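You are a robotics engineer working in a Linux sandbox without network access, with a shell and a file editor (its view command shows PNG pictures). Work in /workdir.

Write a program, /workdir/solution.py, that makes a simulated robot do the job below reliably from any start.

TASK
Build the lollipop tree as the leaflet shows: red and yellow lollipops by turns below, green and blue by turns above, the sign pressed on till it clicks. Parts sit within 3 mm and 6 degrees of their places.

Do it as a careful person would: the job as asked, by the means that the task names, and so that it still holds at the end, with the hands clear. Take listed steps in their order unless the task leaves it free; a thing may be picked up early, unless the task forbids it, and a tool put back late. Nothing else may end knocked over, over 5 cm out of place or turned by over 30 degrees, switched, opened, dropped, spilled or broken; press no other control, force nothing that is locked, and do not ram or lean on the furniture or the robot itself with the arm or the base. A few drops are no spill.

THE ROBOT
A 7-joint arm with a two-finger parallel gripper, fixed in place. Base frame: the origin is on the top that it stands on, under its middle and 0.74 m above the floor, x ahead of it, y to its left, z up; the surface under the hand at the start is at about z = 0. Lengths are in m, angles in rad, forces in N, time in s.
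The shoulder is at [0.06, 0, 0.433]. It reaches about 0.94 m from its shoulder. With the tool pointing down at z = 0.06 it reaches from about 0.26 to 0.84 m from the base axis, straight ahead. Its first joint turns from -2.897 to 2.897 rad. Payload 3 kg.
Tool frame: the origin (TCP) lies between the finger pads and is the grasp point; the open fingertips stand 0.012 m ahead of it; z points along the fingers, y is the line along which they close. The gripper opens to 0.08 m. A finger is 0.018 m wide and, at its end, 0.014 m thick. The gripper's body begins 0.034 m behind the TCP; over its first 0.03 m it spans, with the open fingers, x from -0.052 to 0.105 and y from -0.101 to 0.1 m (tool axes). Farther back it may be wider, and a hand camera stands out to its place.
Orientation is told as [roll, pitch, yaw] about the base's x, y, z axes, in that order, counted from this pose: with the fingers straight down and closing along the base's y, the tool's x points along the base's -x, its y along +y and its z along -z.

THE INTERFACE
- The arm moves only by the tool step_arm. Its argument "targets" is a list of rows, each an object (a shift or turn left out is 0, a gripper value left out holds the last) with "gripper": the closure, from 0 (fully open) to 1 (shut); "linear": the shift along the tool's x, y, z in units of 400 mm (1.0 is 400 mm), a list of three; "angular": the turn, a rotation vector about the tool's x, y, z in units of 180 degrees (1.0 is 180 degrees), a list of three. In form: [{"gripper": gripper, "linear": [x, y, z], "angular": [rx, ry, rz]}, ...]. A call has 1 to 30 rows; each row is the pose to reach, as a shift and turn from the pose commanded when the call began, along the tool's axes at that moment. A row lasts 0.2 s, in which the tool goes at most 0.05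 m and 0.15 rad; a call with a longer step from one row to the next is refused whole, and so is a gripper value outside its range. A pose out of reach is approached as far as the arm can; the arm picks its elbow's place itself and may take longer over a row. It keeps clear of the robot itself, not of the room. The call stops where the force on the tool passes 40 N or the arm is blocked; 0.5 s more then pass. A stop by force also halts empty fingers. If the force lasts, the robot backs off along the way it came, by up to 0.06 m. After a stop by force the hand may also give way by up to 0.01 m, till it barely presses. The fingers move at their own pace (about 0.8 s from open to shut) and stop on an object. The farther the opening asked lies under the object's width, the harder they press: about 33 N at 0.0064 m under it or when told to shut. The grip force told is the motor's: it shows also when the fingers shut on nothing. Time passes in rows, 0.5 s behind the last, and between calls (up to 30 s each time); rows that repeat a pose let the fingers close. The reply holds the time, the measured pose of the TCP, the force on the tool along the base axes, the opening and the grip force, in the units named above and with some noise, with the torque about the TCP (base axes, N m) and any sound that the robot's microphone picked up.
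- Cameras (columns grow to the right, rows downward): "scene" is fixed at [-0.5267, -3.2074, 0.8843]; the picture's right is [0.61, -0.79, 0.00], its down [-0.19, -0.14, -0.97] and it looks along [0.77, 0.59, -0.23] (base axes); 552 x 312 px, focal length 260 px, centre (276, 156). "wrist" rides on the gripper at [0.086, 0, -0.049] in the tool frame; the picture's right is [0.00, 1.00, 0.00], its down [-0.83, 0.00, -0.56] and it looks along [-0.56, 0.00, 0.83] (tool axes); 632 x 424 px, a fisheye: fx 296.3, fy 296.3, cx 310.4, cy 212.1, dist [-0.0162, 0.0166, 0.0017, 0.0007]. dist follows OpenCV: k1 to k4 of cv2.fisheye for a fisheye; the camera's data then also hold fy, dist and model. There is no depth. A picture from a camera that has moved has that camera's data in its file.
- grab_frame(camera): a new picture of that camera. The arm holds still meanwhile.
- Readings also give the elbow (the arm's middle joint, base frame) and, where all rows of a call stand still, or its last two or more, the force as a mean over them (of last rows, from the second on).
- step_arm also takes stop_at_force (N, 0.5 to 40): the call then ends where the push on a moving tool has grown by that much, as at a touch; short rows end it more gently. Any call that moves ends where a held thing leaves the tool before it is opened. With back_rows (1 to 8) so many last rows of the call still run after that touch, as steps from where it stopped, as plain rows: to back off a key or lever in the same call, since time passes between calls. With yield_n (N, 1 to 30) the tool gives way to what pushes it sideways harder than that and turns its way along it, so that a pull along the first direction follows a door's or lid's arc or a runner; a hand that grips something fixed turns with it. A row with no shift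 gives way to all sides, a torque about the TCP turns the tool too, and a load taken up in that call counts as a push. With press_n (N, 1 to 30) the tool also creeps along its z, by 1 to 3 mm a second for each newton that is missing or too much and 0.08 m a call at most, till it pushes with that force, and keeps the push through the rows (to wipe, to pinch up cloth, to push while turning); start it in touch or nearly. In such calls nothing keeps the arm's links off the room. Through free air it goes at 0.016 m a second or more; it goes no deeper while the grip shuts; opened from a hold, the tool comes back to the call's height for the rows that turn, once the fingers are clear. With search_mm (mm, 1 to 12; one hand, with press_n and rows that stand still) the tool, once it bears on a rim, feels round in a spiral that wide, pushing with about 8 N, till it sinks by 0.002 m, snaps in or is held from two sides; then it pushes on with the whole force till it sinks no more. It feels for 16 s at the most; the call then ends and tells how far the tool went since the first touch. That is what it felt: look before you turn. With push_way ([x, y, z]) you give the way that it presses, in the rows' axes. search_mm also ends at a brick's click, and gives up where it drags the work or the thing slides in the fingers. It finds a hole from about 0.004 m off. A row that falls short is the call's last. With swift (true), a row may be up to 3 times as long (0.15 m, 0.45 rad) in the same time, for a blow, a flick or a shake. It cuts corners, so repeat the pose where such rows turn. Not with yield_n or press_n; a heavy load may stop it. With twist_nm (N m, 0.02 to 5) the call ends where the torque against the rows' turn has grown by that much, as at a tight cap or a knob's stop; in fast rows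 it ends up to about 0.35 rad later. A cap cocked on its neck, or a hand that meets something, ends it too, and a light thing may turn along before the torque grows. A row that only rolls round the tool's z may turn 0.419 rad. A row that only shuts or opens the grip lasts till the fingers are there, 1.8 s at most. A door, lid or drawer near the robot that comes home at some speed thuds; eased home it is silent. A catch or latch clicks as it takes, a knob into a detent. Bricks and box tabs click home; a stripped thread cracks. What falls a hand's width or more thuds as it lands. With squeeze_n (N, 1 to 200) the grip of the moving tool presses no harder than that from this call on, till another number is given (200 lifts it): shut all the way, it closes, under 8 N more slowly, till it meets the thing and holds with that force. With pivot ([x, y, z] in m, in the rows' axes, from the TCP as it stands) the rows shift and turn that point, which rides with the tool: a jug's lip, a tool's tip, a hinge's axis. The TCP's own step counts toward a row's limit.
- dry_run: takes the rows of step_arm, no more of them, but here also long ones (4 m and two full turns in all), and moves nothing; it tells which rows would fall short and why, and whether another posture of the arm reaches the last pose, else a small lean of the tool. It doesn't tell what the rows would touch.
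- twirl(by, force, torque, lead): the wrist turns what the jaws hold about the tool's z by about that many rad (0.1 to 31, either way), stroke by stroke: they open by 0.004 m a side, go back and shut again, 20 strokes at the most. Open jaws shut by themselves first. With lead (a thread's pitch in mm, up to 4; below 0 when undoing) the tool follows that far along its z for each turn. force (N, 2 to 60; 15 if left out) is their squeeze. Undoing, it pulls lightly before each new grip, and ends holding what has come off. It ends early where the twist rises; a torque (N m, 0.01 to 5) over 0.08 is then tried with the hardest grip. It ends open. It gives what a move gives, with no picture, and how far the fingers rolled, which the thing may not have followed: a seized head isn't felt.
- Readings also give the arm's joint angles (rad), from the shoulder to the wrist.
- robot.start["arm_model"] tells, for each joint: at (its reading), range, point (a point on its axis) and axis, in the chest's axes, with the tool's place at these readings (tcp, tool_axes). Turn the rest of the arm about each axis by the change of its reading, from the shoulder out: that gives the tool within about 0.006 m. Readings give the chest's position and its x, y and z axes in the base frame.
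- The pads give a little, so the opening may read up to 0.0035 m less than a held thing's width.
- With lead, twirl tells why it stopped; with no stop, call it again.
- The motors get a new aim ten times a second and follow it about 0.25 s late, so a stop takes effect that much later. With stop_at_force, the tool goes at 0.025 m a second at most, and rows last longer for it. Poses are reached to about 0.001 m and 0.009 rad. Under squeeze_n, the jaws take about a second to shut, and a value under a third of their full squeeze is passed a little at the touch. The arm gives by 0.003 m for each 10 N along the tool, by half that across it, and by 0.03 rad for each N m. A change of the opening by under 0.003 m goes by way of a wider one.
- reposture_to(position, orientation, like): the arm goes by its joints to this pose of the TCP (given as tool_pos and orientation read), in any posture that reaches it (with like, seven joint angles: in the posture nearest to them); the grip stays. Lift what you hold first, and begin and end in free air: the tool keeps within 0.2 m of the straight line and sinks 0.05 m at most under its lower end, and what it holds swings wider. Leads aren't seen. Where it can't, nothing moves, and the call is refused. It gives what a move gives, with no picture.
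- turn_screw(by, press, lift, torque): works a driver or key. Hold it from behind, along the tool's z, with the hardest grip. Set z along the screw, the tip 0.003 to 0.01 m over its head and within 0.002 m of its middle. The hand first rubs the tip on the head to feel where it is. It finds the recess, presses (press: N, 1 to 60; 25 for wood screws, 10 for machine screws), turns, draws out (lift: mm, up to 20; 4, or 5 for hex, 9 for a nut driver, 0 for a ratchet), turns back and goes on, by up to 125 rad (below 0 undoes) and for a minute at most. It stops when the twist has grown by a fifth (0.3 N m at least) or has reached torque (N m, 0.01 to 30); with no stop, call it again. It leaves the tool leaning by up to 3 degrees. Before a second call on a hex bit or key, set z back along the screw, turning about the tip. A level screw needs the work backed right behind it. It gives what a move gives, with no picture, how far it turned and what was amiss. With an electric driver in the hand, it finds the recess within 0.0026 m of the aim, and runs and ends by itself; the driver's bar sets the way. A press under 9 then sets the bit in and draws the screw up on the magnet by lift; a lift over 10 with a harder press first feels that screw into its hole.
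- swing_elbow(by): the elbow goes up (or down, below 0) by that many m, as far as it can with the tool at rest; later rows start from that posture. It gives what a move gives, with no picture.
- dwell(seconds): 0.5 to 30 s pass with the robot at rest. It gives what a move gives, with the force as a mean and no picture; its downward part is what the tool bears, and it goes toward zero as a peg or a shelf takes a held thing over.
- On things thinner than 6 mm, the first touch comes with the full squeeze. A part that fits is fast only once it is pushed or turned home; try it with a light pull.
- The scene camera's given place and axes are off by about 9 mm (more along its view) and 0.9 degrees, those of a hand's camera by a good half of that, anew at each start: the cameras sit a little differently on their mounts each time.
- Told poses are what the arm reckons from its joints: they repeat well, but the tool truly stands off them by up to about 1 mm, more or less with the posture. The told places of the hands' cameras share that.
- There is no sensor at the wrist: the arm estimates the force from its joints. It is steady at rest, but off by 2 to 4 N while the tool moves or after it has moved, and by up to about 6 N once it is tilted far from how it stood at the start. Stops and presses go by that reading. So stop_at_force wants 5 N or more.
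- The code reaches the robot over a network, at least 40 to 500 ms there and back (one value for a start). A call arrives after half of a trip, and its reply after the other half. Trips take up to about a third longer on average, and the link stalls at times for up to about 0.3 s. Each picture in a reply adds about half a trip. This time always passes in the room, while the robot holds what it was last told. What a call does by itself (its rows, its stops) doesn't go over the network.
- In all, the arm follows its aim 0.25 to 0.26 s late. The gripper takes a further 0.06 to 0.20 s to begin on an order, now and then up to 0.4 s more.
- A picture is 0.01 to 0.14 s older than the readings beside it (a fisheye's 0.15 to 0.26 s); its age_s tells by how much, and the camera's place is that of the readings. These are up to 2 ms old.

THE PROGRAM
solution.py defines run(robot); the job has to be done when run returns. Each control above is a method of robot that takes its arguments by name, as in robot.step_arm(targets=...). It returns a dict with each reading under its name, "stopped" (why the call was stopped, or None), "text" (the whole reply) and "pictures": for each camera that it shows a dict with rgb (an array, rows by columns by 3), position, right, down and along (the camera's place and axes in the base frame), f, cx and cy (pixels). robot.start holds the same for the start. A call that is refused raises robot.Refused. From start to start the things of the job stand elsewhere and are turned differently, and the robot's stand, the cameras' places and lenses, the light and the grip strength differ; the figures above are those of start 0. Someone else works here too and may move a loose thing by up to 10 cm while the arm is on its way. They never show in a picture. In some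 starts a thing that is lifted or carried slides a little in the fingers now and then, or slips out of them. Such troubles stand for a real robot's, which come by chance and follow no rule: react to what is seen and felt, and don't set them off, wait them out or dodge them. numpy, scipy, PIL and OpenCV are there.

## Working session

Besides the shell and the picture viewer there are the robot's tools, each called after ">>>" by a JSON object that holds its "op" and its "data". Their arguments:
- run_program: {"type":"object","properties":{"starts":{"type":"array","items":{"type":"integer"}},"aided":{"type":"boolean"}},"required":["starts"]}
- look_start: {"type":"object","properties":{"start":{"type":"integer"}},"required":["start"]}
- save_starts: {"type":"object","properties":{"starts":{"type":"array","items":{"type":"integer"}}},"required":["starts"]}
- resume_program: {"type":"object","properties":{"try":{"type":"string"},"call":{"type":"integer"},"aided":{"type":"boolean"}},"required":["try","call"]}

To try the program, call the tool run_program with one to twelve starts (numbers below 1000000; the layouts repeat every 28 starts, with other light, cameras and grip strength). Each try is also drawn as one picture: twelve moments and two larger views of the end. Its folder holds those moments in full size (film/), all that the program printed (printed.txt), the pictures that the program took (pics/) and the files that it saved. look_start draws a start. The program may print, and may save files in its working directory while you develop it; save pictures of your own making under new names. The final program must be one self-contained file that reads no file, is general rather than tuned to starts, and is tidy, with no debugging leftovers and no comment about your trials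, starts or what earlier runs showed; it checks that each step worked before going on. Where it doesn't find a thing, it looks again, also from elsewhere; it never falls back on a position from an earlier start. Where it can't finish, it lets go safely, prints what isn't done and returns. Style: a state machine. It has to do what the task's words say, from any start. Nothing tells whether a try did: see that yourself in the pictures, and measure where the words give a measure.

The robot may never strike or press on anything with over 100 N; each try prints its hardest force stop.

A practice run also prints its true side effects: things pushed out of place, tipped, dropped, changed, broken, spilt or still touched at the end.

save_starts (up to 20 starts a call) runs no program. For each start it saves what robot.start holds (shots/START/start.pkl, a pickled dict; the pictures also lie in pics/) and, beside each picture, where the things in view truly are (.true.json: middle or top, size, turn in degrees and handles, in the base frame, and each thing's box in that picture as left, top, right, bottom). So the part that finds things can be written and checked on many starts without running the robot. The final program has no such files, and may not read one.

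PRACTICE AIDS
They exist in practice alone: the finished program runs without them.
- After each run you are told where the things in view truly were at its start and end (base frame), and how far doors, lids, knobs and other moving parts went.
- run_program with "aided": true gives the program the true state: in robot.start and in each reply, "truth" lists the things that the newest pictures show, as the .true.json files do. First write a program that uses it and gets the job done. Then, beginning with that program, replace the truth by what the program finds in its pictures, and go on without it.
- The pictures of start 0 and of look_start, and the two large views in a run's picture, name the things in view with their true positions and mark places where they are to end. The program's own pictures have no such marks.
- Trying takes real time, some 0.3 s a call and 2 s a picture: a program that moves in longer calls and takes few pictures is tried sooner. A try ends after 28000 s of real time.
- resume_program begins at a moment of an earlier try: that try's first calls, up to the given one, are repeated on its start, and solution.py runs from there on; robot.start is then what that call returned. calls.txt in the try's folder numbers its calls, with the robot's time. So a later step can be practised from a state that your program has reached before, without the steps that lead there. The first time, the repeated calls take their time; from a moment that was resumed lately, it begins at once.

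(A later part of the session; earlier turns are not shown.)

```bash
cd /workdir && cat src/00* src/10* src/20* src/25* src/26* src/27*
```

```text
"""Builds the lollipop tree."""

import copy
import itertools

import cv2
import numpy as np
from scipy import ndimage
from scipy.spatial.transform import Rotation
# ---------------------------------------------------------------- geometry

UP = np.array([0.0, 0.0, 1.0])
FLAT = np.array([1.0, 1.0, 0.0])
TOOL_DOWN = np.diag([-1.0, 1.0, -1.0])


def unit(v):
    v = np.asarray(v, float)
    return v / np.maximum(np.linalg.norm(v, axis=-1, keepdims=True), 1e-12)


def norm(v):
    return np.linalg.norm(v, axis=-1)


def wrap(angle, period=2 * np.pi):
    return (angle + period / 2) % period - period / 2


def turn(rotvec):
    return Rotation.from_rotvec(np.array(rotvec, float)).as_matrix()


def turn_of(matrix):
    return Rotation.from_matrix(matrix).as_rotvec()


def heading(angle):
    angle = np.asarray(angle, float)
    return np.stack([np.cos(angle), np.sin(angle), np.zeros_like(angle)], -1)


def bearing(v):
    return np.arctan2(v[..., 1], v[..., 0])


def turn_onto(a, b):
    """The smallest rotation that takes direction a to direction b."""
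    axis = np.cross(a, b)
    return turn(unit(axis) * np.arctan2(norm(axis), np.dot(a, b)))


class Pose:
    """A rigid frame: axes R and origin p."""

    def __init__(self, R=None, p=(0.0, 0.0, 0.0)):
        self.R = np.eye(3) if R is None else np.array(R, float)
        self.p = np.array(p, float)

    def __matmul__(self, other):
        return Pose(self.R @ other.R, self.R @ other.p + self.p)

    def __call__(self, points):
        return np.asarray(points, float) @ self.R.T + self.p

    def inverse(self):
        return Pose(self.R.T, -self.R.T @ self.p)

    def shifted(self, shift):
        return Pose(self.R, self.p + shift)

    def nudged(self, twist):
        """Shifted by twist[:3] and turned by twist[3:], both along its own axes."""
        return self @ Pose(turn(twist[3:]), twist[:3])

    def towards(self, other, share):
        return Pose(self.R @ turn(share * turn_of(self.R.T @ other.R)), self.p + share * (other.p - self.p))

    def gap_to(self, other):
        return norm(other.p - self.p), norm(turn_of(self.R.T @ other.R))

    @property
    def axis(self):
        return self.R[:, 2]

    @property
    def yaw(self):
        return bearing(self.R[:, 0])


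def upright(position, yaw=0.0):
    return Pose(turn(UP * yaw), position)


def tool_axes(yaw, pitch=0.0, roll=0.0):
    """Tool axes with the camera facing the heading yaw; pitch swings the fingers that way."""
    return turn(UP * yaw) @ turn([roll, 0, 0]) @ turn([0, -pitch, 0]) @ TOOL_DOWN
# ---------------------------------------------------------------- kinematics

JOINT_MARGINS = np.array([0.1, 0.1, 0.1, 0.06, 0.1, 0.06, 0.15])


class Kinematics:
    """Forward and inverse kinematics of the arm, for many postures at once."""

    def __init__(self, start):
        model = start['arm_model']
        chest = Pose(np.array(start['chest axes']).T, start['chest position'])
        self.zero = np.array(model['at'])
        self.low, self.high = np.array(model['range']).T
        self.points = chest(model['point'])
        self.axes = unit(np.array(model['axis']) @ chest.R.T)
        u, _, vt = np.linalg.svd(np.array(model['tool_axes']).T)
        self.tool = chest @ Pose(u @ vt, model['tcp'])
        self.skew = np.cross(np.eye(3)[None], self.axes[:, None])

    def forward(self, q):
        """Tool axes, tool places, joint points and joint axes for postures q (n x 7)."""
        change = np.atleast_2d(q) - self.zero
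        n = len(change)
        R, p = np.tile(np.eye(3), (n, 1, 1)), np.zeros((n, 3))
        points, axes = np.empty((n, 7, 3)), np.empty((n, 7, 3))
        for j, K in enumerate(self.skew):
            points[:, j], axes[:, j] = R @ self.points[j] + p, R @ self.axes[j]
            angle = change[:, j, None, None]
            R = R @ (np.eye(3) + np.sin(angle) * K + (1 - np.cos(angle)) * (K @ K))
            p = points[:, j] - R @ self.points[j]
        return R @ self.tool.R, R @ self.tool.p + p, points, axes

    def poses(self, q):
        return [Pose(R, p) for R, p in zip(*self.forward(q)[:2])]

    def natural(self, poses, twist=0.0):
        """Elbow-up postures, with this twist of the forearm, from which to solve for the poses."""
        R = np.array([pose.R for pose in poses])
        wrist = np.array([pose.p for pose in poses]) - 0.2 * R[:, :, 2]
        q = np.tile([0, 0.4, 0, 2.8, twist, 0.15, 0] if twist else [0, 0.3, 0, 2.1, 0, 0.75, 0], (len(R), 1))
        q[:, 0] = bearing(wrist - self.points[0])
        middle = (self.low[6] + self.high[6]) / 2
        q[:, 6] = middle + wrap(q[:, 0] - bearing(R[:, :, 1]) + np.pi / 2 - twist - middle)
        return q

    def strain(self, q):
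        """How awkward the postures are: near a joint's limit, stretched out or twisted."""
        spare = np.minimum(q - self.low, self.high - q)
        spare[:, 3] = np.minimum(spare[:, 3], q[:, 3] - 0.45)
        return np.sum((np.maximum(0.35 - spare, 0) / 0.25) ** 2, 1) + q[:, [2, 4]] ** 2 @ [0.6, 0.1]

    def inverse(self, poses, seeds=None, firmness=0.3, rounds=40):
        """Postures for the tool poses, and which of them were reached inside the joint limits.
        The firmness weighs the tool's turn against its place."""
        R, p = np.array([t.R for t in poses]), np.array([t.p for t in poses])
        low, high = self.low + JOINT_MARGINS, self.high - JOINT_MARGINS
        q = np.clip(self.natural(poses) if seeds is None else np.array(seeds, float), low, high)
        for k in range(rounds + 1):
            Rq, pq, points, axes = self.forward(q)
            error = np.hstack([p - pq, firmness * turn_of(R @ Rq.transpose(0, 2, 1))])
            if k == rounds:
                return q, norm(error) < 5e-4
            J = np.concatenate([np.cross(axes, pq[:, None] - points), firmness * axes], 2).transpose(0, 2, 1)
            pull = 0.5 * (np.maximum(low + 0.35 - q, 0) - np.maximum(q - high + 0.35, 0))
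            pull[:, [2, 4]] -= [0.3, 0.1] * q[:, [2, 4]]
            pull *= k < rounds - 8
            free = np.ones_like(q)
            for _ in range(2):
                Jf, wish = J * free[:, None], pull * free
                rest = error - (Jf @ wish[..., None])[..., 0]
                gain = np.linalg.solve(Jf @ Jf.transpose(0, 2, 1) + 2e-4 * np.eye(6), rest[..., None])
                step = wish + (Jf.transpose(0, 2, 1) @ gain)[..., 0]
                free = free * ~(((q <= low) & (step < 0)) | ((q >= high) & (step > 0)))
            step *= np.minimum(1, 0.4 / np.maximum(np.abs(step).max(1, keepdims=True), 1e-9))
            q = np.clip(q + step, low, high)
# ---------------------------------------------------------------- shapes

TABLE_RGB = np.array([150.0, 125.0, 95.0])


def linear(rgb):
    return (np.asarray(rgb, np.float32) / 255) ** 2.2


def tint(light):
    """Colour without brightness, which shadows leave alone."""
    return light / (light.sum(-1, keepdims=True) + 0.01)


class Paint:
    """A colour as it looks once the table has been balanced to TABLE_RGB. Its contrast is the
    change at an edge against the table: three numbers for the light, three for the tint, and
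    one for how much a change of any other kind counts."""

    def __init__(self, rgb, hue, saturation, least_value):
        light, table = linear(rgb), linear(TABLE_RGB)
        self.contrast = np.hstack([0.6 * unit(light - table), 0.5 * unit(tint(light) - tint(table)), 0])
        self.hue, self.saturation, self.least_value = hue, saturation, least_value

    def covers(self, hsv):
        low, high = self.hue
        return (((hsv[..., 0] - low) % 360 <= high - low) & (hsv[..., 2] >= self.least_value)
                & (hsv[..., 1] >= self.saturation[0]) & (hsv[..., 1] <= self.saturation[1]))


PAINTS = {
    'table': Paint(TABLE_RGB, (24, 46), (0.25, 0.5), 50),
    'white': Paint((190, 178, 165), (0, 360), (0.0, 0.25), 120),
    'pale': Paint((190, 178, 165), (0, 360), (0.0, 0.22), 50),
    'teal': Paint((45, 115, 112), (145, 200), (0.2, 1.0), 30),
    'pink': Paint((190, 50, 95), (320, 378), (0.25, 1.0), 60),
    'red': Paint((185, 45, 45), (348, 373), (0.5, 1.0), 60),
    'yellow': Paint((220, 170, 45), (36, 56), (0.6, 1.0), 100),
    'green': Paint((70, 135, 55), (80, 135), (0.35, 1.0), 45),
    'blue': Paint((60, 95, 160), (205, 240), (0.35, 1.0), 50),
}
WHITER = np.array([0.42, 0.53, 0.74, 0, 0, 0, 0.5])
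DARKER = np.array([-0.58, -0.58, -0.58, 0, 0, 0, 0])
ANY_CONTRAST = np.array([0, 0, 0, 0, 0, 0, 1.0])


def spokes(axis, count):
    """Evenly spread unit vectors at right angles to the axis."""
    first = unit(np.cross(axis, np.eye(3)[np.argmin(np.abs(axis))]))
    angles = np.arange(count)[:, None] * 2 * np.pi / count
    return np.cos(angles) * first + np.sin(angles) * np.cross(axis, first)


def count_round(radius, spacing):
    return int(np.clip(2 * np.pi * radius / spacing, 8, 160))


class Drum:
    """A solid cylinder. Its outline is sought by `contrast`; with None it only hides things."""

    trust = 1.0

    def __init__(self, start, end, radius, contrast):
        self.start, self.radius, self.contrast = np.array(start, float), radius, contrast
        self.axis, self.length = unit(end - self.start), norm(end - self.start)

    def outline(self, eye, spacing):
        """Points of the silhouette, with their tangents and outward directions."""
        out = spokes(self.axis, count_round(self.radius, spacing))
        pieces = []
        for height, side in ((0.0, -1), (self.length, 1)):
            rim = self.start + height * self.axis + self.radius * out
            edge = ((eye - rim) @ self.axis * side > 0) != (np.sum((eye - rim) * out, 1) > 0)
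            pieces.append((rim[edge], np.cross(self.axis, out[edge]), out[edge] + side * self.axis))
        across = eye - self.start - self.axis * ((eye - self.start) @ self.axis)
        share = self.radius / max(norm(across), 1e-9)
        heights = np.arange(spacing / 2, self.length, spacing)[:, None]
        for side in (-1, 1) if share < 1 else ():
            out = unit(across) * share + side * np.cross(self.axis, unit(across)) * np.sqrt(1 - share ** 2)
            same = np.ones_like(heights)
            pieces.append((self.start + self.radius * out + heights * self.axis, same * self.axis, same * out))
        return [np.concatenate(column) for column in zip(*pieces)]

    def crossed(self, points, ways, pad):
        """Which rays from the points meet the drum, grown by pad."""
        height, rise = (points - self.start) @ self.axis, ways @ self.axis + 1e-12
        off, drift = points - self.start - height[:, None] * self.axis, ways - rise[:, None] * self.axis
        a, b = np.sum(drift * drift, 1) + 1e-12, np.sum(off * drift, 1)
        square = b * b - a * (np.sum(off * off, 1) - (self.radius + pad) ** 2)
        root = np.sqrt(np.maximum(square, 0))
        ends = np.sort([(-pad - height) / rise, (self.length + pad - height) / rise], 0)
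        enter, leave = np.maximum((-b - root) / a, ends[0]), np.minimum((root - b) / a, ends[1])
        return (square > 0) & (leave > np.maximum(enter, 0))

    def bottom(self, pose):
        rise = pose.R[2] @ self.axis
        return pose(self.start)[2] + min(rise * self.length, 0) - self.radius * np.sqrt(max(1 - rise ** 2, 0))

    def beads(self):
        """Spheres (x, y, z, radius) that stand for the drum in clearance checks."""
        if self.length > 1.5 * self.radius:
            size = min(self.radius, self.length / 2)
            heights = np.linspace(size / 2, self.length - size / 2, int(self.length / size / 1.2) + 1)
            centres, size = self.start + heights[:, None] * self.axis, self.radius
        else:
            size = max(self.length / 2, 0.003)
            radii = np.arange(self.radius - size, 0, -0.016)
            centres = np.vstack([r * spokes(self.axis, count_round(r, 0.008 if r == radii[0] else 0.016))
                                 for r in radii]) + self.start + self.axis * self.length / 2
        return np.column_stack([centres, np.full(len(centres), size)])


class Ball:
    """A nearly round body about the origin. `girth` lists how far it reaches out in directions
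    that run evenly from straight down to straight up. Being wrapped, it is not quite true."""

    trust = 0.15

    def __init__(self, girth, contrast):
        self.centre, self.girth, self.contrast = np.zeros(3), np.array(girth), contrast
        self.radius = self.girth[len(girth) // 2]

    def outline(self, eye, spacing):
        way, share = unit(eye), min(self.radius / norm(eye), 1)
        out = spokes(way, count_round(self.radius, spacing))
        normals = share * way + np.sqrt(1 - share ** 2) * out
        reach = np.interp(np.arcsin(normals[:, 2]), np.linspace(-np.pi / 2, np.pi / 2, len(self.girth)), self.girth)
        return reach[:, None] * normals, np.cross(way, out), out

    def crossed(self, points, ways, pad):
        ahead = np.maximum(np.sum((self.centre - points) * ways, 1), 0)
        return norm(points + ahead[:, None] * ways - self.centre) < self.girth.min() + pad

    def bottom(self, pose):
        return pose.p[2] - self.girth.min()

    def beads(self):
        return np.array([[*self.centre, self.radius]])


class Hole:
    """The dark mouth of a bore, seen only from near its axis."""

    contrast, trust = DARKER, 1.0

    def __init__(self, centre, axis, radius):
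        self.centre, self.axis, self.radius = np.array(centre, float), axis, radius

    def outline(self, eye, spacing):
        facing = unit(eye - self.centre) @ self.axis > 0.7
        out = spokes(self.axis, count_round(self.radius, spacing / 2))[:None if facing else 0]
        return self.centre + self.radius * out, np.cross(self.axis, out), out


class Shape:
    """A part's solids and holes in its own frame, whose z runs up along the part. The core points
    show its paint, over a patch of about the radius `size`. The marks are more paints, each with its
    points, which tell how the part lies. It looks the same again after a turn by `period`. A long
    part has shapes of their own for its head, by which it is held, and for its far end."""

    def __init__(self, name, paint, solids, holes=(), core=(), size=0.0, marks=(), period=0.0):
        self.name, self.paint, self.solids, self.holes = name, paint, solids, list(holes)
        self.core, self.size, self.marks, self.period = np.array(core, float), size, marks, period
        self.head = self.end = self
        self.beads = np.vstack([solid.beads() for solid in solids])
        centres, radii = self.beads[:, :3], self.beads[:, 3:]
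        self.box = np.array([[np.min(centres - radii, 0), np.max(centres + radii, 0)]])

    def spins(self):
        """Turns about its axis from which a fit reaches any other."""
        return np.arange(-self.period / 2, self.period / 2 - 0.01, np.pi / 16) if self.period else [0.0]

    def crossed(self, points, ways, pad):
        return np.any([solid.crossed(points, ways, pad) for solid in self.solids], 0)

    def outline(self, eye, spacing):
        """The visible edges from this eye: points, tangents, outward directions, contrasts, trust."""
        drawn = [item for item in self.solids + self.holes if item.contrast is not None]
        pieces = [item.outline(eye, spacing) for item in drawn]
        points, tangents, outward = (np.concatenate(column) for column in zip(*pieces))
        owner = np.repeat(np.arange(len(drawn)), [len(piece[0]) for piece in pieces])
        contrast = np.array([item.contrast for item in drawn])[owner]
        trust = np.array([item.trust for item in drawn])[owner]
        hole = np.array([isinstance(item, Hole) for item in drawn])[owner]
        ways = unit(eye - points)
        seen = ~self.crossed(points + 0.004 * hole[:, None] * ways, ways, -0.0002)
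        for solid in self.solids:
            if solid.contrast is not None:
                alike = (contrast == solid.contrast).all(1) & (owner != drawn.index(solid)) & ~hole
                seen &= ~(alike & solid.crossed(points, -ways, 0.0007))
        return points[seen], tangents[seen], outward[seen], contrast[seen], trust[seen]
# ---------------------------------------------------------------- the kit

POLE_TOP = 0.185
SOCKET_LEAN = np.radians(20)
SOCKET_DEPTH = 0.022
HEAD_GIRTH = np.array([16.0, 16.0, 15.9, 16.2, 16.9, 16.4, 16.1, 16.2, 16.2]) / 1000
STICK_RADIUS = 0.0023
STICK_REACH = 0.084
SIGN_MIDDLE = 0.050
TEAL = PAINTS['teal'].contrast
TEAL_TINT = TEAL * [0, 0, 0, 2, 2, 2, 0]
PALER = PAINTS['white'].contrast * [0.4, 0.4, 0.4, 2, 2, 2, 0] + 0.5 * ANY_CONTRAST


def ring(radius, z, count=12):
    return radius * spokes(UP, count) + z * UP


def along_axis(low, high, count=8):
    return np.linspace(low, high, count)[:, None] * UP


def tier_shape(name, radius, socket_radius, count):
    solids = [Drum(0.0046 * UP, 0.0052 * UP, radius, WHITER), Drum(0 * UP, 0.004 * UP, 0.013, None),
              Drum(0.005 * UP, 0.034 * UP, 0.0138, WHITER)]
    holes, mouths = [Hole(0.034 * UP, UP, 0.0051)], []
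    for k in range(count):
        spoke = upright((0, 0, 0), 2 * np.pi * k / count)
        mouth = spoke @ Pose(turn([0, SOCKET_LEAN, 0]), (socket_radius, 0, 0.0278))
        solids.append(Drum(mouth([0, 0, -0.023]), mouth.p, 0.0063, WHITER))
        holes.append(Hole(mouth([0, 0, -0.0016]), mouth.axis, 0.0027))
        mouths.append(mouth)
    shape = Shape(name, 'white', solids, holes, ring(0.62 * radius, 0.005), radius, period=2 * np.pi / count)
    shape.mouths = mouths
    return shape


def lollipop_shape(paint):
    solids = [Ball(HEAD_GIRTH, PAINTS[paint].contrast), Drum(-0.019 * UP, -0.011 * UP, 0.0105, None),
              Drum(-0.031 * UP, -0.019 * UP, 0.006, None), Drum(-STICK_REACH * UP, -0.03 * UP, STICK_RADIUS, PALER)]
    core = np.vstack([ring(0.008, 0.002), ring(0.004, -0.006, 4)])
    marks = [(paint, along_axis(-0.029, -0.021, 4)), ('white', along_axis(-0.08, -0.035))]
    shape = Shape(paint + ' lollipop', paint, solids, core=core, size=0.014, marks=marks)
    shape.head = Shape(paint + ' head', paint, solids[:2], core=core)
    shape.end = STICK_END
    return shape


STICK_END = Shape('stick end', None, [Drum(-STICK_REACH * UP, -0.076 * UP, STICK_RADIUS, PALER),
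                                      Drum(-0.076 * UP, -0.06 * UP, 0.003, None)], core=along_axis(-0.084, -0.076))
BEHIND_STICK_END = ('pale', ring(0.007, -0.088))
FOOT = Shape('foot', 'teal', [Drum(0.008 * UP, 0.0136 * UP, 0.0723, TEAL_TINT), Drum(0.015 * UP, 0.04 * UP, 0.013, None),
                              Drum(0.04 * UP, POLE_TOP * UP, 0.005, None)], core=ring(0.055, 0.017), size=0.07)
POLE_END = Shape('pole end', None, [Drum(0 * UP, 0.022 * UP, 0.005, ANY_CONTRAST)], core=along_axis(0, 0.022))
LARGE_TIER = tier_shape('large tier', 0.068, 0.0631, 8)
SMALL_TIER = tier_shape('small tier', 0.046, 0.0422, 4)
SPACER = Shape('spacer', 'teal', [Drum(0 * UP, 0.044 * UP, 0.0108, TEAL)], [Hole(0.044 * UP, UP, 0.0058)],
               along_axis(0.006, 0.038), 0.011, [('teal', along_axis(0.002, 0.042))])
SIGN = Shape('sign', 'pink', [Drum(0 * UP, 0.021 * UP, 0.0093, TEAL),
                              Drum([0, -0.004, SIGN_MIDDLE], np.array([0, 0.004, SIGN_MIDDLE]), 0.028, ANY_CONTRAST)],
             core=SIGN_MIDDLE * UP + 0.02 * spokes(np.array([0.0, 1.0, 0.0]), 12), size=0.02,
             marks=[('teal', along_axis(0.003, 0.018))], period=np.pi)
BLOCK_PIECE = Shape('block', None, [Drum(0 * UP, 0.03 * UP, 0.032, None)])
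LOLLIPOPS = {paint: lollipop_shape(paint) for paint in ('red', 'yellow', 'green', 'blue')}


class Part:
    """A shape in a pose. It is astray if it no longer stands as it was laid out."""

    def __init__(self, shape, pose, astray=False):
        self.shape, self.pose, self.astray = shape, pose, astray

    def middle(self):
        return self.pose(self.shape.core.mean(0))

    def bottom(self):
        return min(solid.bottom(self.pose) for solid in self.shape.solids)

    def stands(self):
        return self.pose.axis[2] > 0.75

    def beads(self):
        return np.column_stack([self.pose(self.shape.beads[:, :3]), self.shape.beads[:, 3]])

    def hides(self, points, eye):
        back = self.pose.inverse()
        return self.shape.crossed(back(points), unit(back(eye) - back(points)), 0.0015)
# ---------------------------------------------------------------- the hand

PALM = 0.034
FULL_GAP = 0.08
BODY_BOXES = np.array([[[-0.025, -0.103, -0.11], [0.025, 0.103, -PALM]],
                       [[-0.054, -0.026, -0.11], [-0.025, 0.026, -0.042]],
                       [[0.025, -0.026, -0.12], [0.112, 0.026, -0.046]]])
PALM_BOX = np.array([[[-0.03, -0.101, -0.1], [0.023, 0.101, -PALM]]])


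def finger_boxes(gap):
    """Boxes (low corner, high corner) round the two fingers, in the tool frame."""
    one = np.array([[[-0.009, 0.0, -0.008], [0.009, 0.0145, 0.012]],
                    [[-0.010, 0.003, -0.016], [0.010, 0.021, -0.008]],
                    [[-0.011, 0.006, -PALM], [0.011, 0.0265, -0.016]]]) + [0, gap / 2, 0]
    return np.concatenate([one, np.sort(one * [1, -1, 1], 1)])


def box_gaps(boxes, points):
    """Distances of points (... x 3) from each box; below zero inside."""
    over = np.maximum(boxes[:, 0] - points[..., None, :], points[..., None, :] - boxes[:, 1])
    return norm(np.maximum(over, 0)) + np.minimum(over.max(-1), 0)


def boxes_between(boxes, eye, points, pad):
    """Which points are hidden from the eye by one of the boxes."""
    way = (points - eye)[..., None, :] + 1e-12
    ends = (boxes[:, 0] - pad - eye) / way, (boxes[:, 1] + pad - eye) / way
    enter, leave = np.minimum(*ends).max(-1), np.maximum(*ends).min(-1)
    return ((enter < leave) & (enter < 1) & (leave > 0)).any(-1)
```

```bash
cd /workdir && cat src/30* src/35* src/40*
```

```text
# ---------------------------------------------------------------- camera

def told_pose(picture):
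    u, _, vt = np.linalg.svd(np.array([picture['right'], picture['down'], picture['along']]).T)
    return Pose(u @ vt, picture['position'])


class Rig:
    """What is known about the wrist camera: its told seat on the tool, how far it truly sits
    off that (a twist), and the gains that balance the table to TABLE_RGB."""

    def __init__(self, seat):
        self.seat, self.error, self.gains = seat, np.zeros(6), None


class View:
    """A picture of the wrist camera, taken with the fingers `gap` apart. The load is what they
    hold, as a part in the tool's frame."""

    def __init__(self, picture, rig, gap, load=None):
        self.rgb = np.asarray(picture['rgb'], np.float32)
        self.light = linear(self.rgb)
        self.told, self.rig = told_pose(picture), rig
        self.focal = np.array([picture['f'], picture.get('fy', picture['f'])])
        self.centre = np.array([picture['cx'], picture['cy']])
        self.dist = np.append(np.array(picture.get('dist', np.zeros(4)))[::-1], 1)
        self.size = np.array(self.rgb.shape[1::-1])
        self.hand = np.concatenate([finger_boxes(gap), PALM_BOX])
        self.load, self.masks = load, {}

    def of_load(self):
        """The same picture in the tool's frame, for measuring the load."""
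        view = copy.copy(self)
        view.told, view.load = self.rig.seat, None
        return view

    @property
    def pose(self):
        return self.told.nudged(self.rig.error)

    @property
    def tool(self):
        return self.told @ self.rig.seat.inverse()

    def project(self, points):
        local = self.pose.inverse()(points)
        radius = np.maximum(norm(local[..., :2]), 1e-9)
        theta = np.minimum(np.arctan2(radius, local[..., 2]), 1.6)
        bent = theta * np.polyval(self.dist, theta * theta)
        return local[..., :2] * (bent / radius)[..., None] * self.focal + self.centre

    def sight(self, points):
        """The points' pixels, and which of them lie within the picture, clear of the hand and its load."""
        pixels = self.project(points).astype(np.float32)
        shown = (np.all((pixels > 3) & (pixels < self.size - 4), -1)
                 & (norm((pixels - self.centre) / self.focal) < 1.03))
        doubtful = shown & (pixels[..., 1] > self.centre[1])
        into_tool = self.tool.inverse()
        shown[doubtful] = ~boxes_between(self.hand, into_tool(self.pose.p), into_tool(points[doubtful]), 0.001)
        if self.load:
            shown[shown] = ~self.load.hides(into_tool(points[shown]), into_tool(self.pose.p))
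        return pixels, shown

    def shows(self, points, others=()):
        """Which points are in sight and not hidden by the other parts."""
        shown = self.sight(points)[1]
        for other in others:
            if shown.any():
                shown &= ~other.hides(points, self.pose.p)
        return shown

    def sample(self, image, pixels):
        flat = np.asarray(pixels, np.float32).reshape(-1, 2)
        block = np.resize(flat, (len(flat) // 1024 + 1, 1024, 2))
        values = cv2.remap(image, block, None, cv2.INTER_LINEAR, borderMode=cv2.BORDER_REPLICATE)
        return values.reshape((-1,) + image.shape[2:])[:len(flat)].reshape(pixels.shape[:-1] + image.shape[2:])

    def mask(self, paint):
        """1 where the picture has this paint, else 0."""
        if self.rig.gains is None:
            return PAINTS[paint].covers(cv2.cvtColor(self.rgb, cv2.COLOR_RGB2HSV)).astype(np.float32)
        if paint not in self.masks:
            balanced = cv2.GaussianBlur(self.rgb, (0, 0), 0.8) * self.rig.gains.astype(np.float32)
            self.masks[paint] = PAINTS[paint].covers(cv2.cvtColor(balanced, cv2.COLOR_RGB2HSV)).astype(np.float32)
        return self.masks[paint]

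    def edges(self, pixels, normals, contrast, reach):
        """Offsets along the normals to the nearest fitting edges, and how strong these are."""
        steps = np.arange(-reach - 2, reach + 2.01, 0.5)
        line = pixels[:, None] + steps[:, None] * normals[:, None]
        beside = (normals[:, ::-1] * [1, -1])[:, None]
        profile = sum(self.sample(self.light, line + k * beside) for k in (-1, 0, 1)) / 3
        level = ndimage.uniform_filter1d(profile.mean(2), 17, axis=1, mode='nearest')[..., None] + 0.004
        drop = -ndimage.gaussian_filter1d(np.concatenate([profile, tint(profile)], 2), 1.4, 1, 1, mode='nearest')
        drop = np.concatenate([drop[..., :3] * 232 / level ** 0.55, drop[..., 3:] * 600], 2)
        strength = np.maximum(np.sum(drop * contrast[:, None, :6], 2), contrast[:, 6:] * norm(drop[..., :3]))
        peak = (strength[:, 1:-1] >= strength[:, :-2]) & (strength[:, 1:-1] >= strength[:, 2:])
        merit = peak * (np.minimum(strength, 40) * np.exp(-0.5 * (steps / reach) ** 2))[:, 1:-1]
        row, best = np.arange(len(pixels)), merit.argmax(1) + 1
        before, at, after = (strength[row, best + k] for k in (-1, 0, 1))
        shift = np.clip(0.25 * (before - after) / np.minimum(before - 2 * at + after, -1e-9), -0.5, 0.5)
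        return steps[best] + shift, at * (merit.max(1) > 0)
# ---------------------------------------------------------------- fitting outlines

LEVEL = np.array([0.02, 0.02, 2e-5, 2e-4, 2e-4, 0.3])
STANDING = np.array([0.01, 0.01, 0.0004, 0.01, 0.01, 0.2])
ANYHOW = np.array([0.008, 0.008, 0.008, 0.2, 0.2, 0.2])
ON_POLE = np.array([0.005, 0.005, 0.0004, 0.03, 0.03, 0.1])
IN_HAND = np.array([0.0005, 0.0005, 0.0005, 0.04, 0.04, 0.1])
SLIDES = np.arange(-0.0045, 0.028, 0.0015)
PIVOTS = sorted(np.arange(-20, 21) * 0.04, key=abs)
MOUNT_SPREAD = np.array([0.006] * 3 + [0.012] * 3)
LEAST_EDGE = 5.0


def match(view, part, reach, others=()):
    """Outline points of the part, their normals in the picture, their trust, how much of the outline
    each stands for, and the offsets and strengths of the edges found near them."""
    eye = view.pose.p
    spacing = 2.5 * norm(eye - part.middle()) / view.focal[0]
    points, tangents, outward, contrast, trust = part.shape.outline(part.pose.inverse()(eye), spacing)
    points = part.pose(points)
    seen = view.shows(points, others)
    points, tangents, outward = points[seen], tangents[seen] @ part.pose.R.T, outward[seen] @ part.pose.R.T
    if not len(points):
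        return (points, np.zeros((0, 2))) + (np.zeros(0),) * 4
    pixels = view.project(points)
    along = view.project(points + spacing / 25 * tangents) - pixels
    normals = unit(along)[:, ::-1] * [1, -1]
    normals *= np.sign(np.sum((view.project(points + 1e-4 * outward) - pixels) * normals, 1))[:, None]
    return (points, normals, trust[seen], 10 * norm(along)) + view.edges(pixels, normals, contrast[seen], reach)


def support(part, views, others=(), within=1.2):
    """The share of the part's visible outline that lies on edges, and the length of that outline."""
    found = [match(view, part, 1.5 * within, others)[3:] for view in views]
    lengths, offsets, strengths = (np.concatenate(column) for column in zip(*found))
    merit = (np.abs(offsets) < within) * np.clip(strengths / LEAST_EDGE - 0.5, 0, 1)
    return merit @ lengths / max(lengths.sum(), 1), lengths.sum()


def fit(parts, views, spread=LEVEL, reaches=(6, 4, 2, 2), others=(), calibrate=False):
    """Moves the parts until their outlines lie on the edges in the views. `spread` tells how far
    each may shift and turn along its own axes. With calibrate, the camera's seat is solved too."""
    rig, count = views[0].rig, len(parts)
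    priors = [part.pose for part in parts]
    firmness = np.concatenate([np.tile(spread, count), MOUNT_SPREAD if calibrate else np.full(6, 1e-9)]) ** -2.0
    for reach in reaches:
        rows, offsets, weights = [], [], []
        for k, part in enumerate(parts):
            for view in views:
                points, normals, trust, _, offset, strength = match(view, part, reach, others)
                pixels, eye = view.project(points), view.pose
                slope = np.stack([np.sum((view.project(points + 1e-5 * way) - pixels) * normals, 1) / 1e-5
                                  for way in np.eye(3)], 1)
                row = np.zeros((len(points), 6 * count + 6))
                for column, frame, sign in ((6 * k, part.pose, 1), (6 * count, eye, -1)):
                    row[:, column:column + 3] = sign * slope @ frame.R
                    row[:, column + 3:column + 6] = sign * np.cross(points - frame.p, slope) @ frame.R
                rows.append(row)
                offsets.append(offset)
                weights.append(trust * np.clip(strength / LEAST_EDGE - 0.7, 0, 2) / 2)
        rows, offsets, weights = np.vstack(rows), np.concatenate(offsets), np.concatenate(weights)
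        moves = [prior.inverse() @ part.pose for prior, part in zip(priors, parts)]
        strayed = np.concatenate([np.append(move.p, turn_of(move.R)) for move in moves] + [rig.error * calibrate])
        step = np.zeros(len(firmness))
        for scale in np.geomspace(reach, max(reach / 5, 0.4), 6):
            weighted = rows.T * (weights / (1 + ((offsets - rows @ step) / scale) ** 2) ** 1.5)
            step = np.linalg.solve(weighted @ rows + np.diag(firmness), weighted @ offsets - firmness * strayed)
        for k, part in enumerate(parts):
            part.pose = part.pose.nudged(step[6 * k:6 * k + 6])
        if calibrate:
            rig.error = rig.error + step[-6:]


def paint_samples(part, views, others=(), mark=None):
    """For each sight of a point of the part's core, or of this mark, whether it shows the right paint."""
    paint, points = mark or (part.shape.paint, part.shape.core)
    points = part.pose(points)
    return np.concatenate([view.sample(view.mask(paint), view.project(points))[view.shows(points, others)]
                           for view in views])


def painted(part, views, others=()):
    samples = paint_samples(part, views, others)
    return samples.sum() / max(len(samples), 1)


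def likeness(part, views, others=(), within=1.2):
    """From 0 to 1: how well outline and colour bear out that the part is there. White, which is lost in
    a shadow, does not count."""
    share, tried = support(part, views, others, within)
    marks = [mark for mark in [(part.shape.paint, part.shape.core), *part.shape.marks] if mark[0] != 'white']
    shares = [samples.mean() for samples in (paint_samples(part, views, others, mark) for mark in marks) if len(samples)]
    return share * min(tried / 20, 1) * min(shares + [0.4]) / 0.4


def evidence(part, views, others=(), within=1.2):
    """Ranks poses of one part: the more of its outline is borne out, and the less isn't, the better."""
    return (likeness(part, views, others, within) - 0.35) * support(part, views, others, within)[1]


def best_fit(shape, poses, views, others=(), spread=LEVEL, reaches=(8, 5, 3, 2), within=2.0):
    """The part fitted from the most promising of these poses, and its likeness."""
    parts = [Part(shape, pose) for pose in poses]
    for part in parts:
        fit([part], views, spread, reaches[:2], others)
    best = parts[0] if len(parts) == 1 else max(parts, key=lambda part: evidence(part, views, others, 1.5 * within))
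    fit([best], views, spread, reaches[2:], others)
    return best, likeness(best, views, others, within)


def apart(one, other):
    """How far two measures of a part differ at its lower end."""
    end = one.shape.box[0, 0] * UP
    return norm(one.pose(end) - other.pose(end))


def print_stays(before, after, head):
    """Whether the white print on the head of a held lollipop is where it was in the earlier picture."""
    x, y = np.rint(before.of_load().project(head)).astype(int)
    whiteness = [cv2.GaussianBlur(view.rgb.min(2) / (view.rgb.max(2) + 20), (0, 0), 1) for view in (before, after)]
    then, now = (image - cv2.GaussianBlur(image, (0, 0), 3) for image in whiteness)
    scores = cv2.matchTemplate(now[y - 42:y + 42, x - 36:x + 36], then[y - 32:y + 32, x - 28:x + 28],
                               cv2.TM_CCOEFF_NORMED).max(1)
    return scores.max() > 0.5 and abs(scores.argmax() - 10) <= 2


def has_moved(load, before, after):
    """Whether the load sits otherwise in the fingers than it did in the earlier picture."""
    if load.shape.head is not load.shape:
        return not print_stays(before, after, load.pose.p)
    found, score = best_fit(load.shape, [load.pose], [after.of_load()], spread=IN_HAND)
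    return score < 0.6 or apart(found, load) > 0.002


def gauged(load, view, moved):
    """The load as the picture shows it in the fingers, or None if it isn't clearly seen. If it has moved,
    it may have slid down, and turned about the line along which they close."""
    views, shape, pose = [view.of_load()], load.shape, load.pose
    if moved:
        slides = [pose.shifted(-slide * view.tool.R[2] * [1, 0, 1]) for slide in SLIDES]
        head, _ = best_fit(shape.head, slides, views, spread=IN_HAND / 10)
        hinge = Pose(p=np.clip(head.middle(), -0.007, 0.007))
        pivoted = [Part(shape, hinge @ Pose(turn([0, pivot, 0])) @ hinge.inverse() @ head.pose) for pivot in PIVOTS]
        for part in pivoted:
            fit([part], views, IN_HAND, (6, 3))
        pose = max(pivoted, key=lambda part: support(Part(shape.end, part.pose), views, within=2.0)[0]).pose
    found, score = best_fit(shape, [pose], views, spread=IN_HAND)
    if shape.end is STICK_END and paint_samples(found, views, mark=BEHIND_STICK_END).sum() > 4:
        return None
    return found if score > 0.5 and support(Part(shape.end, found.pose), views, within=2.0)[0] > 0.6 else None
# ---------------------------------------------------------------- finding things

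CELL = 0.004
BOARD_TOP = 0.012
HEAD_IN_BLOCK = 0.089
TABLE_DEPTH = 0.71
FALLEN_HEIGHTS = (0.006, 0.016, 0.028, 0.044, 0.064)
NO_BEADS = np.zeros((0, 4))


def disc_kernel(inner, outer):
    steps = np.arange(-np.ceil(outer / CELL), np.ceil(outer / CELL) + 1) * CELL
    radius = np.hypot(*np.meshgrid(steps, steps))
    kernel = ((radius >= inner) & (radius <= outer)).astype(np.float32)
    return kernel / kernel.sum()


def paint_share(paint, points, views, sightings=None):
    """For each point, the share of the views that see the paint there."""
    sightings = sightings or [view.sight(points) for view in views]
    seen = sum(view.sample(view.mask(paint), pixels) * shown for view, (pixels, shown) in zip(views, sightings))
    count = sum(shown.astype(np.float32) for _, shown in sightings)
    return seen / np.maximum(count, min(len(views), 2))


class Chart:
    """A plan of the area about a centre, onto which the views are laid at a chosen height."""

    def __init__(self, views, centre, reach, table=None):
        self.views, self.layers = views, {}
        self.grid = np.mgrid[-reach:reach:CELL, -reach:reach:CELL, 0:1][..., 0].transpose(1, 2, 0) + centre * FLAT
        self.on_table = True
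        if table:
            self.depth, self.side = np.moveaxis(table.inverse()(self.grid)[..., :2], -1, 0)
            self.on_table = ((cv2.filter2D(self.share('table', 0.0), -1, disc_kernel(0, 0.12)) > 0.12)
                             & (self.depth > -0.01) & (self.depth < TABLE_DEPTH))

    def share(self, paint, z):
        if z not in self.layers:
            self.layers[z] = [view.sight(self.grid + z * UP) for view in self.views]
        return paint_share(paint, self.grid, self.views, self.layers[z])

    def patch(self, paint, z, radius):
        """For each cell, how clearly a round patch of the paint lies about it at this height."""
        share = self.share(paint, z)
        return np.maximum(cv2.filter2D(share, -1, disc_kernel(0, 0.9 * radius))
                          - cv2.filter2D(share, -1, disc_kernel(radius + 0.006, radius + 0.018)), 0)

    def peaks(self, score, apart, least, most):
        peak = (score >= ndimage.maximum_filter(score, 2 * int(apart / CELL) + 1)) & (score > least) & self.on_table
        return self.grid[peak][np.argsort(-score[peak])[:most]]

    def at(self, layer, points):
        cells = np.rint((points[..., :2] - self.grid[0, 0, :2]) / CELL).astype(int)
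        return np.pad(layer, 1)[tuple(np.moveaxis(np.clip(cells + 1, 0, np.add(layer.shape, 1)), -1, 0))]


def standing_places(shape, chart, base=0.0):
    """Places where the part may stand as it was laid out; for a tier, at the height `base`."""
    if shape is FOOT:
        return chart.peaks(chart.patch('teal', 0.015, shape.size), 0.07, 0.3, 3)
    if shape in (LARGE_TIER, SMALL_TIER):
        return chart.peaks(chart.patch('white', base + 0.008, shape.size), 0.04, 0.15, 2) + base * UP
    if shape is SPACER:
        return chart.peaks(chart.patch('teal', BOARD_TOP + 0.024, shape.size), 0.012, 0.1, 6) + BOARD_TOP * UP
    if shape is SIGN:
        sleeve = 0.1 + chart.patch('teal', BOARD_TOP + 0.01, 0.01)
        return chart.peaks(sleeve * chart.patch('pink', BOARD_TOP + SIGN_MIDDLE, shape.size), 0.02, 0.01, 3) + BOARD_TOP * UP
    return chart.peaks(chart.patch(shape.paint, HEAD_IN_BLOCK, shape.size), 0.014, 0.15, 6) + HEAD_IN_BLOCK * UP


def fallen_places(shape, chart):
    """Places where the middle of the part may be, if it has come down anyhow."""
    scores = np.array([chart.patch(shape.paint, z, shape.size) for z in FALLEN_HEIGHTS])
    places = chart.peaks(scores.max(0), 0.02, 0.12, 8)
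    return places + np.take(FALLEN_HEIGHTS, np.argmax([chart.at(score, places) for score in scores], 0))[:, None] * UP


def fallen_poses(shape, middle, views):
    """The poses about this middle that best agree with the part's marks."""
    centred = Pose(p=-shape.core.mean(0))
    if not shape.marks:
        return [upright(middle, yaw) @ centred for yaw in shape.spins()]
    best = []
    for tilt in (0.0, 0.7, 0.95, 1.2, 1.41, 1.65):
        poses = [upright(middle, yaw) @ Pose(turn([tilt, 0, 0])) @ centred for yaw in np.arange(72) * np.pi / 36]
        if Part(shape, poses[0]).bottom() > -0.01:
            shares = np.prod([0.3 + paint_share(paint, np.array([pose(points) for pose in poses]), views).mean(1)
                              for paint, points in shape.marks], 0)
            best += [poses[shares.argmax()]] if tilt else poses[:36:6]
    return best


def table_gains(views, foot):
    """Colour gains that make the table round the foot look like TABLE_RGB."""
    points = foot.pose(ring(0.1, 0, 72))
    colours = np.vstack([view.sample(view.rgb, view.project(points))[view.shows(points)] for view in views])
    return TABLE_RGB / np.median(colours, 0)


def leaflet_points(across, up):
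    """Points of the leaflet's sheet about the middle of its lower edge; across runs -1..1, up 0..1."""
    across, up = np.meshgrid(across, up)
    return np.stack([0.21 * across, 0.11 * up, 0.26 * up], -1).reshape(-1, 3)


def leaflet_beads(chart):
    """Spheres that cover the leaflet on its stand."""
    rows = (-0.08, 0.08, 0.3, 0.5, 0.75)
    across = np.array([-1.25, -1.1, -0.9, -0.7, -0.45, -0.15, 0.15, 0.45, 0.7, 0.9, 1.1, 1.25])
    white = [chart.share('white', 0.26 * up) for up in rows]
    middles = chart.grid[::3, ::3][white[2][::3, ::3] > 0.5]
    best, sheet = 0.0, None
    for yaw in np.arange(0, 2 * np.pi, np.pi / 45) if len(middles) else ():
        frame = upright(-turn(UP * yaw) @ (leaflet_points(0, rows[2])[0] * [1, 1, 0]), yaw)
        score = sum(chart.at(layer, middles[:, None] + frame(leaflet_points(across, up)))
                    @ np.where((np.abs(across) < 1) & (up > 0), 1.0, -1.5) for layer, up in zip(white, rows))
        if score.max() > best:
            best, sheet = score.max(), frame.shifted(middles[score.argmax()])
    if best < 12:
        return NO_BEADS
    centres = sheet(leaflet_points(np.linspace(-1, 1, 22), np.linspace(0, 1, 15)) + [0, 0.008, -0.004])
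    return np.column_stack([centres, np.full(len(centres), 0.026)])


def carton_beads(chart, foot):
    """Spheres that cover what is teal and bulky, other than the foot."""
    bulky = (cv2.filter2D(chart.share('teal', 0.05), -1, disc_kernel(0, 0.04)) > 0.3) & chart.on_table
    places = chart.grid[::4, ::4][bulky[::4, ::4]]
    places = places[norm((places - foot) * FLAT) > 0.12]
    return np.vstack([np.column_stack([places + z * UP, np.full(len(places), 0.025)]) for z in (0.04, 0.08)])


def table_frame(chart, foot):
    """A frame on the table's front edge, next to the foot, with its x pointing across the table."""
    table, best, frame = chart.share('table', 0.0), -np.inf, None
    backs, sides = np.arange(0.06, 0.4, CELL), np.linspace(-0.55, 0.55, 45)
    for yaw in np.arange(0, 2 * np.pi, np.pi / 180):
        lines = foot * FLAT - backs[:, None, None] * heading(yaw) + sides[:, None] * heading(yaw + np.pi / 2)
        profile = chart.at(table, lines).mean(1)
        drops = profile[:-4] - profile[4:]
        if drops.max() > best:
            best, frame = drops.max(), upright(foot * FLAT - backs[drops.argmax() + 2] * heading(yaw), yaw)
    return frame


def free_spots(chart, beads):
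    """Places on the table with nothing near them, the most open ones first."""
    bare = cv2.filter2D(chart.share('table', 0.0), -1, disc_kernel(0, 0.11))
    bare = (bare * (chart.depth > 0.12) * (chart.depth < TABLE_DEPTH - 0.2) * (np.abs(chart.side) < 0.4))[::8, ::8]
    places, bare = chart.grid[::8, ::8][bare > 0.7], bare[bare > 0.7]
    room = np.min(norm((places[:, None] - beads[:, :3]) * FLAT) - beads[:, 3], 1)
    merit = np.minimum(room, 0.13) + 0.3 * bare - 0.3 * np.maximum(np.abs(norm(places) - 0.55) - 0.08, 0)
    return places[np.argsort(-merit)[:8]]
```

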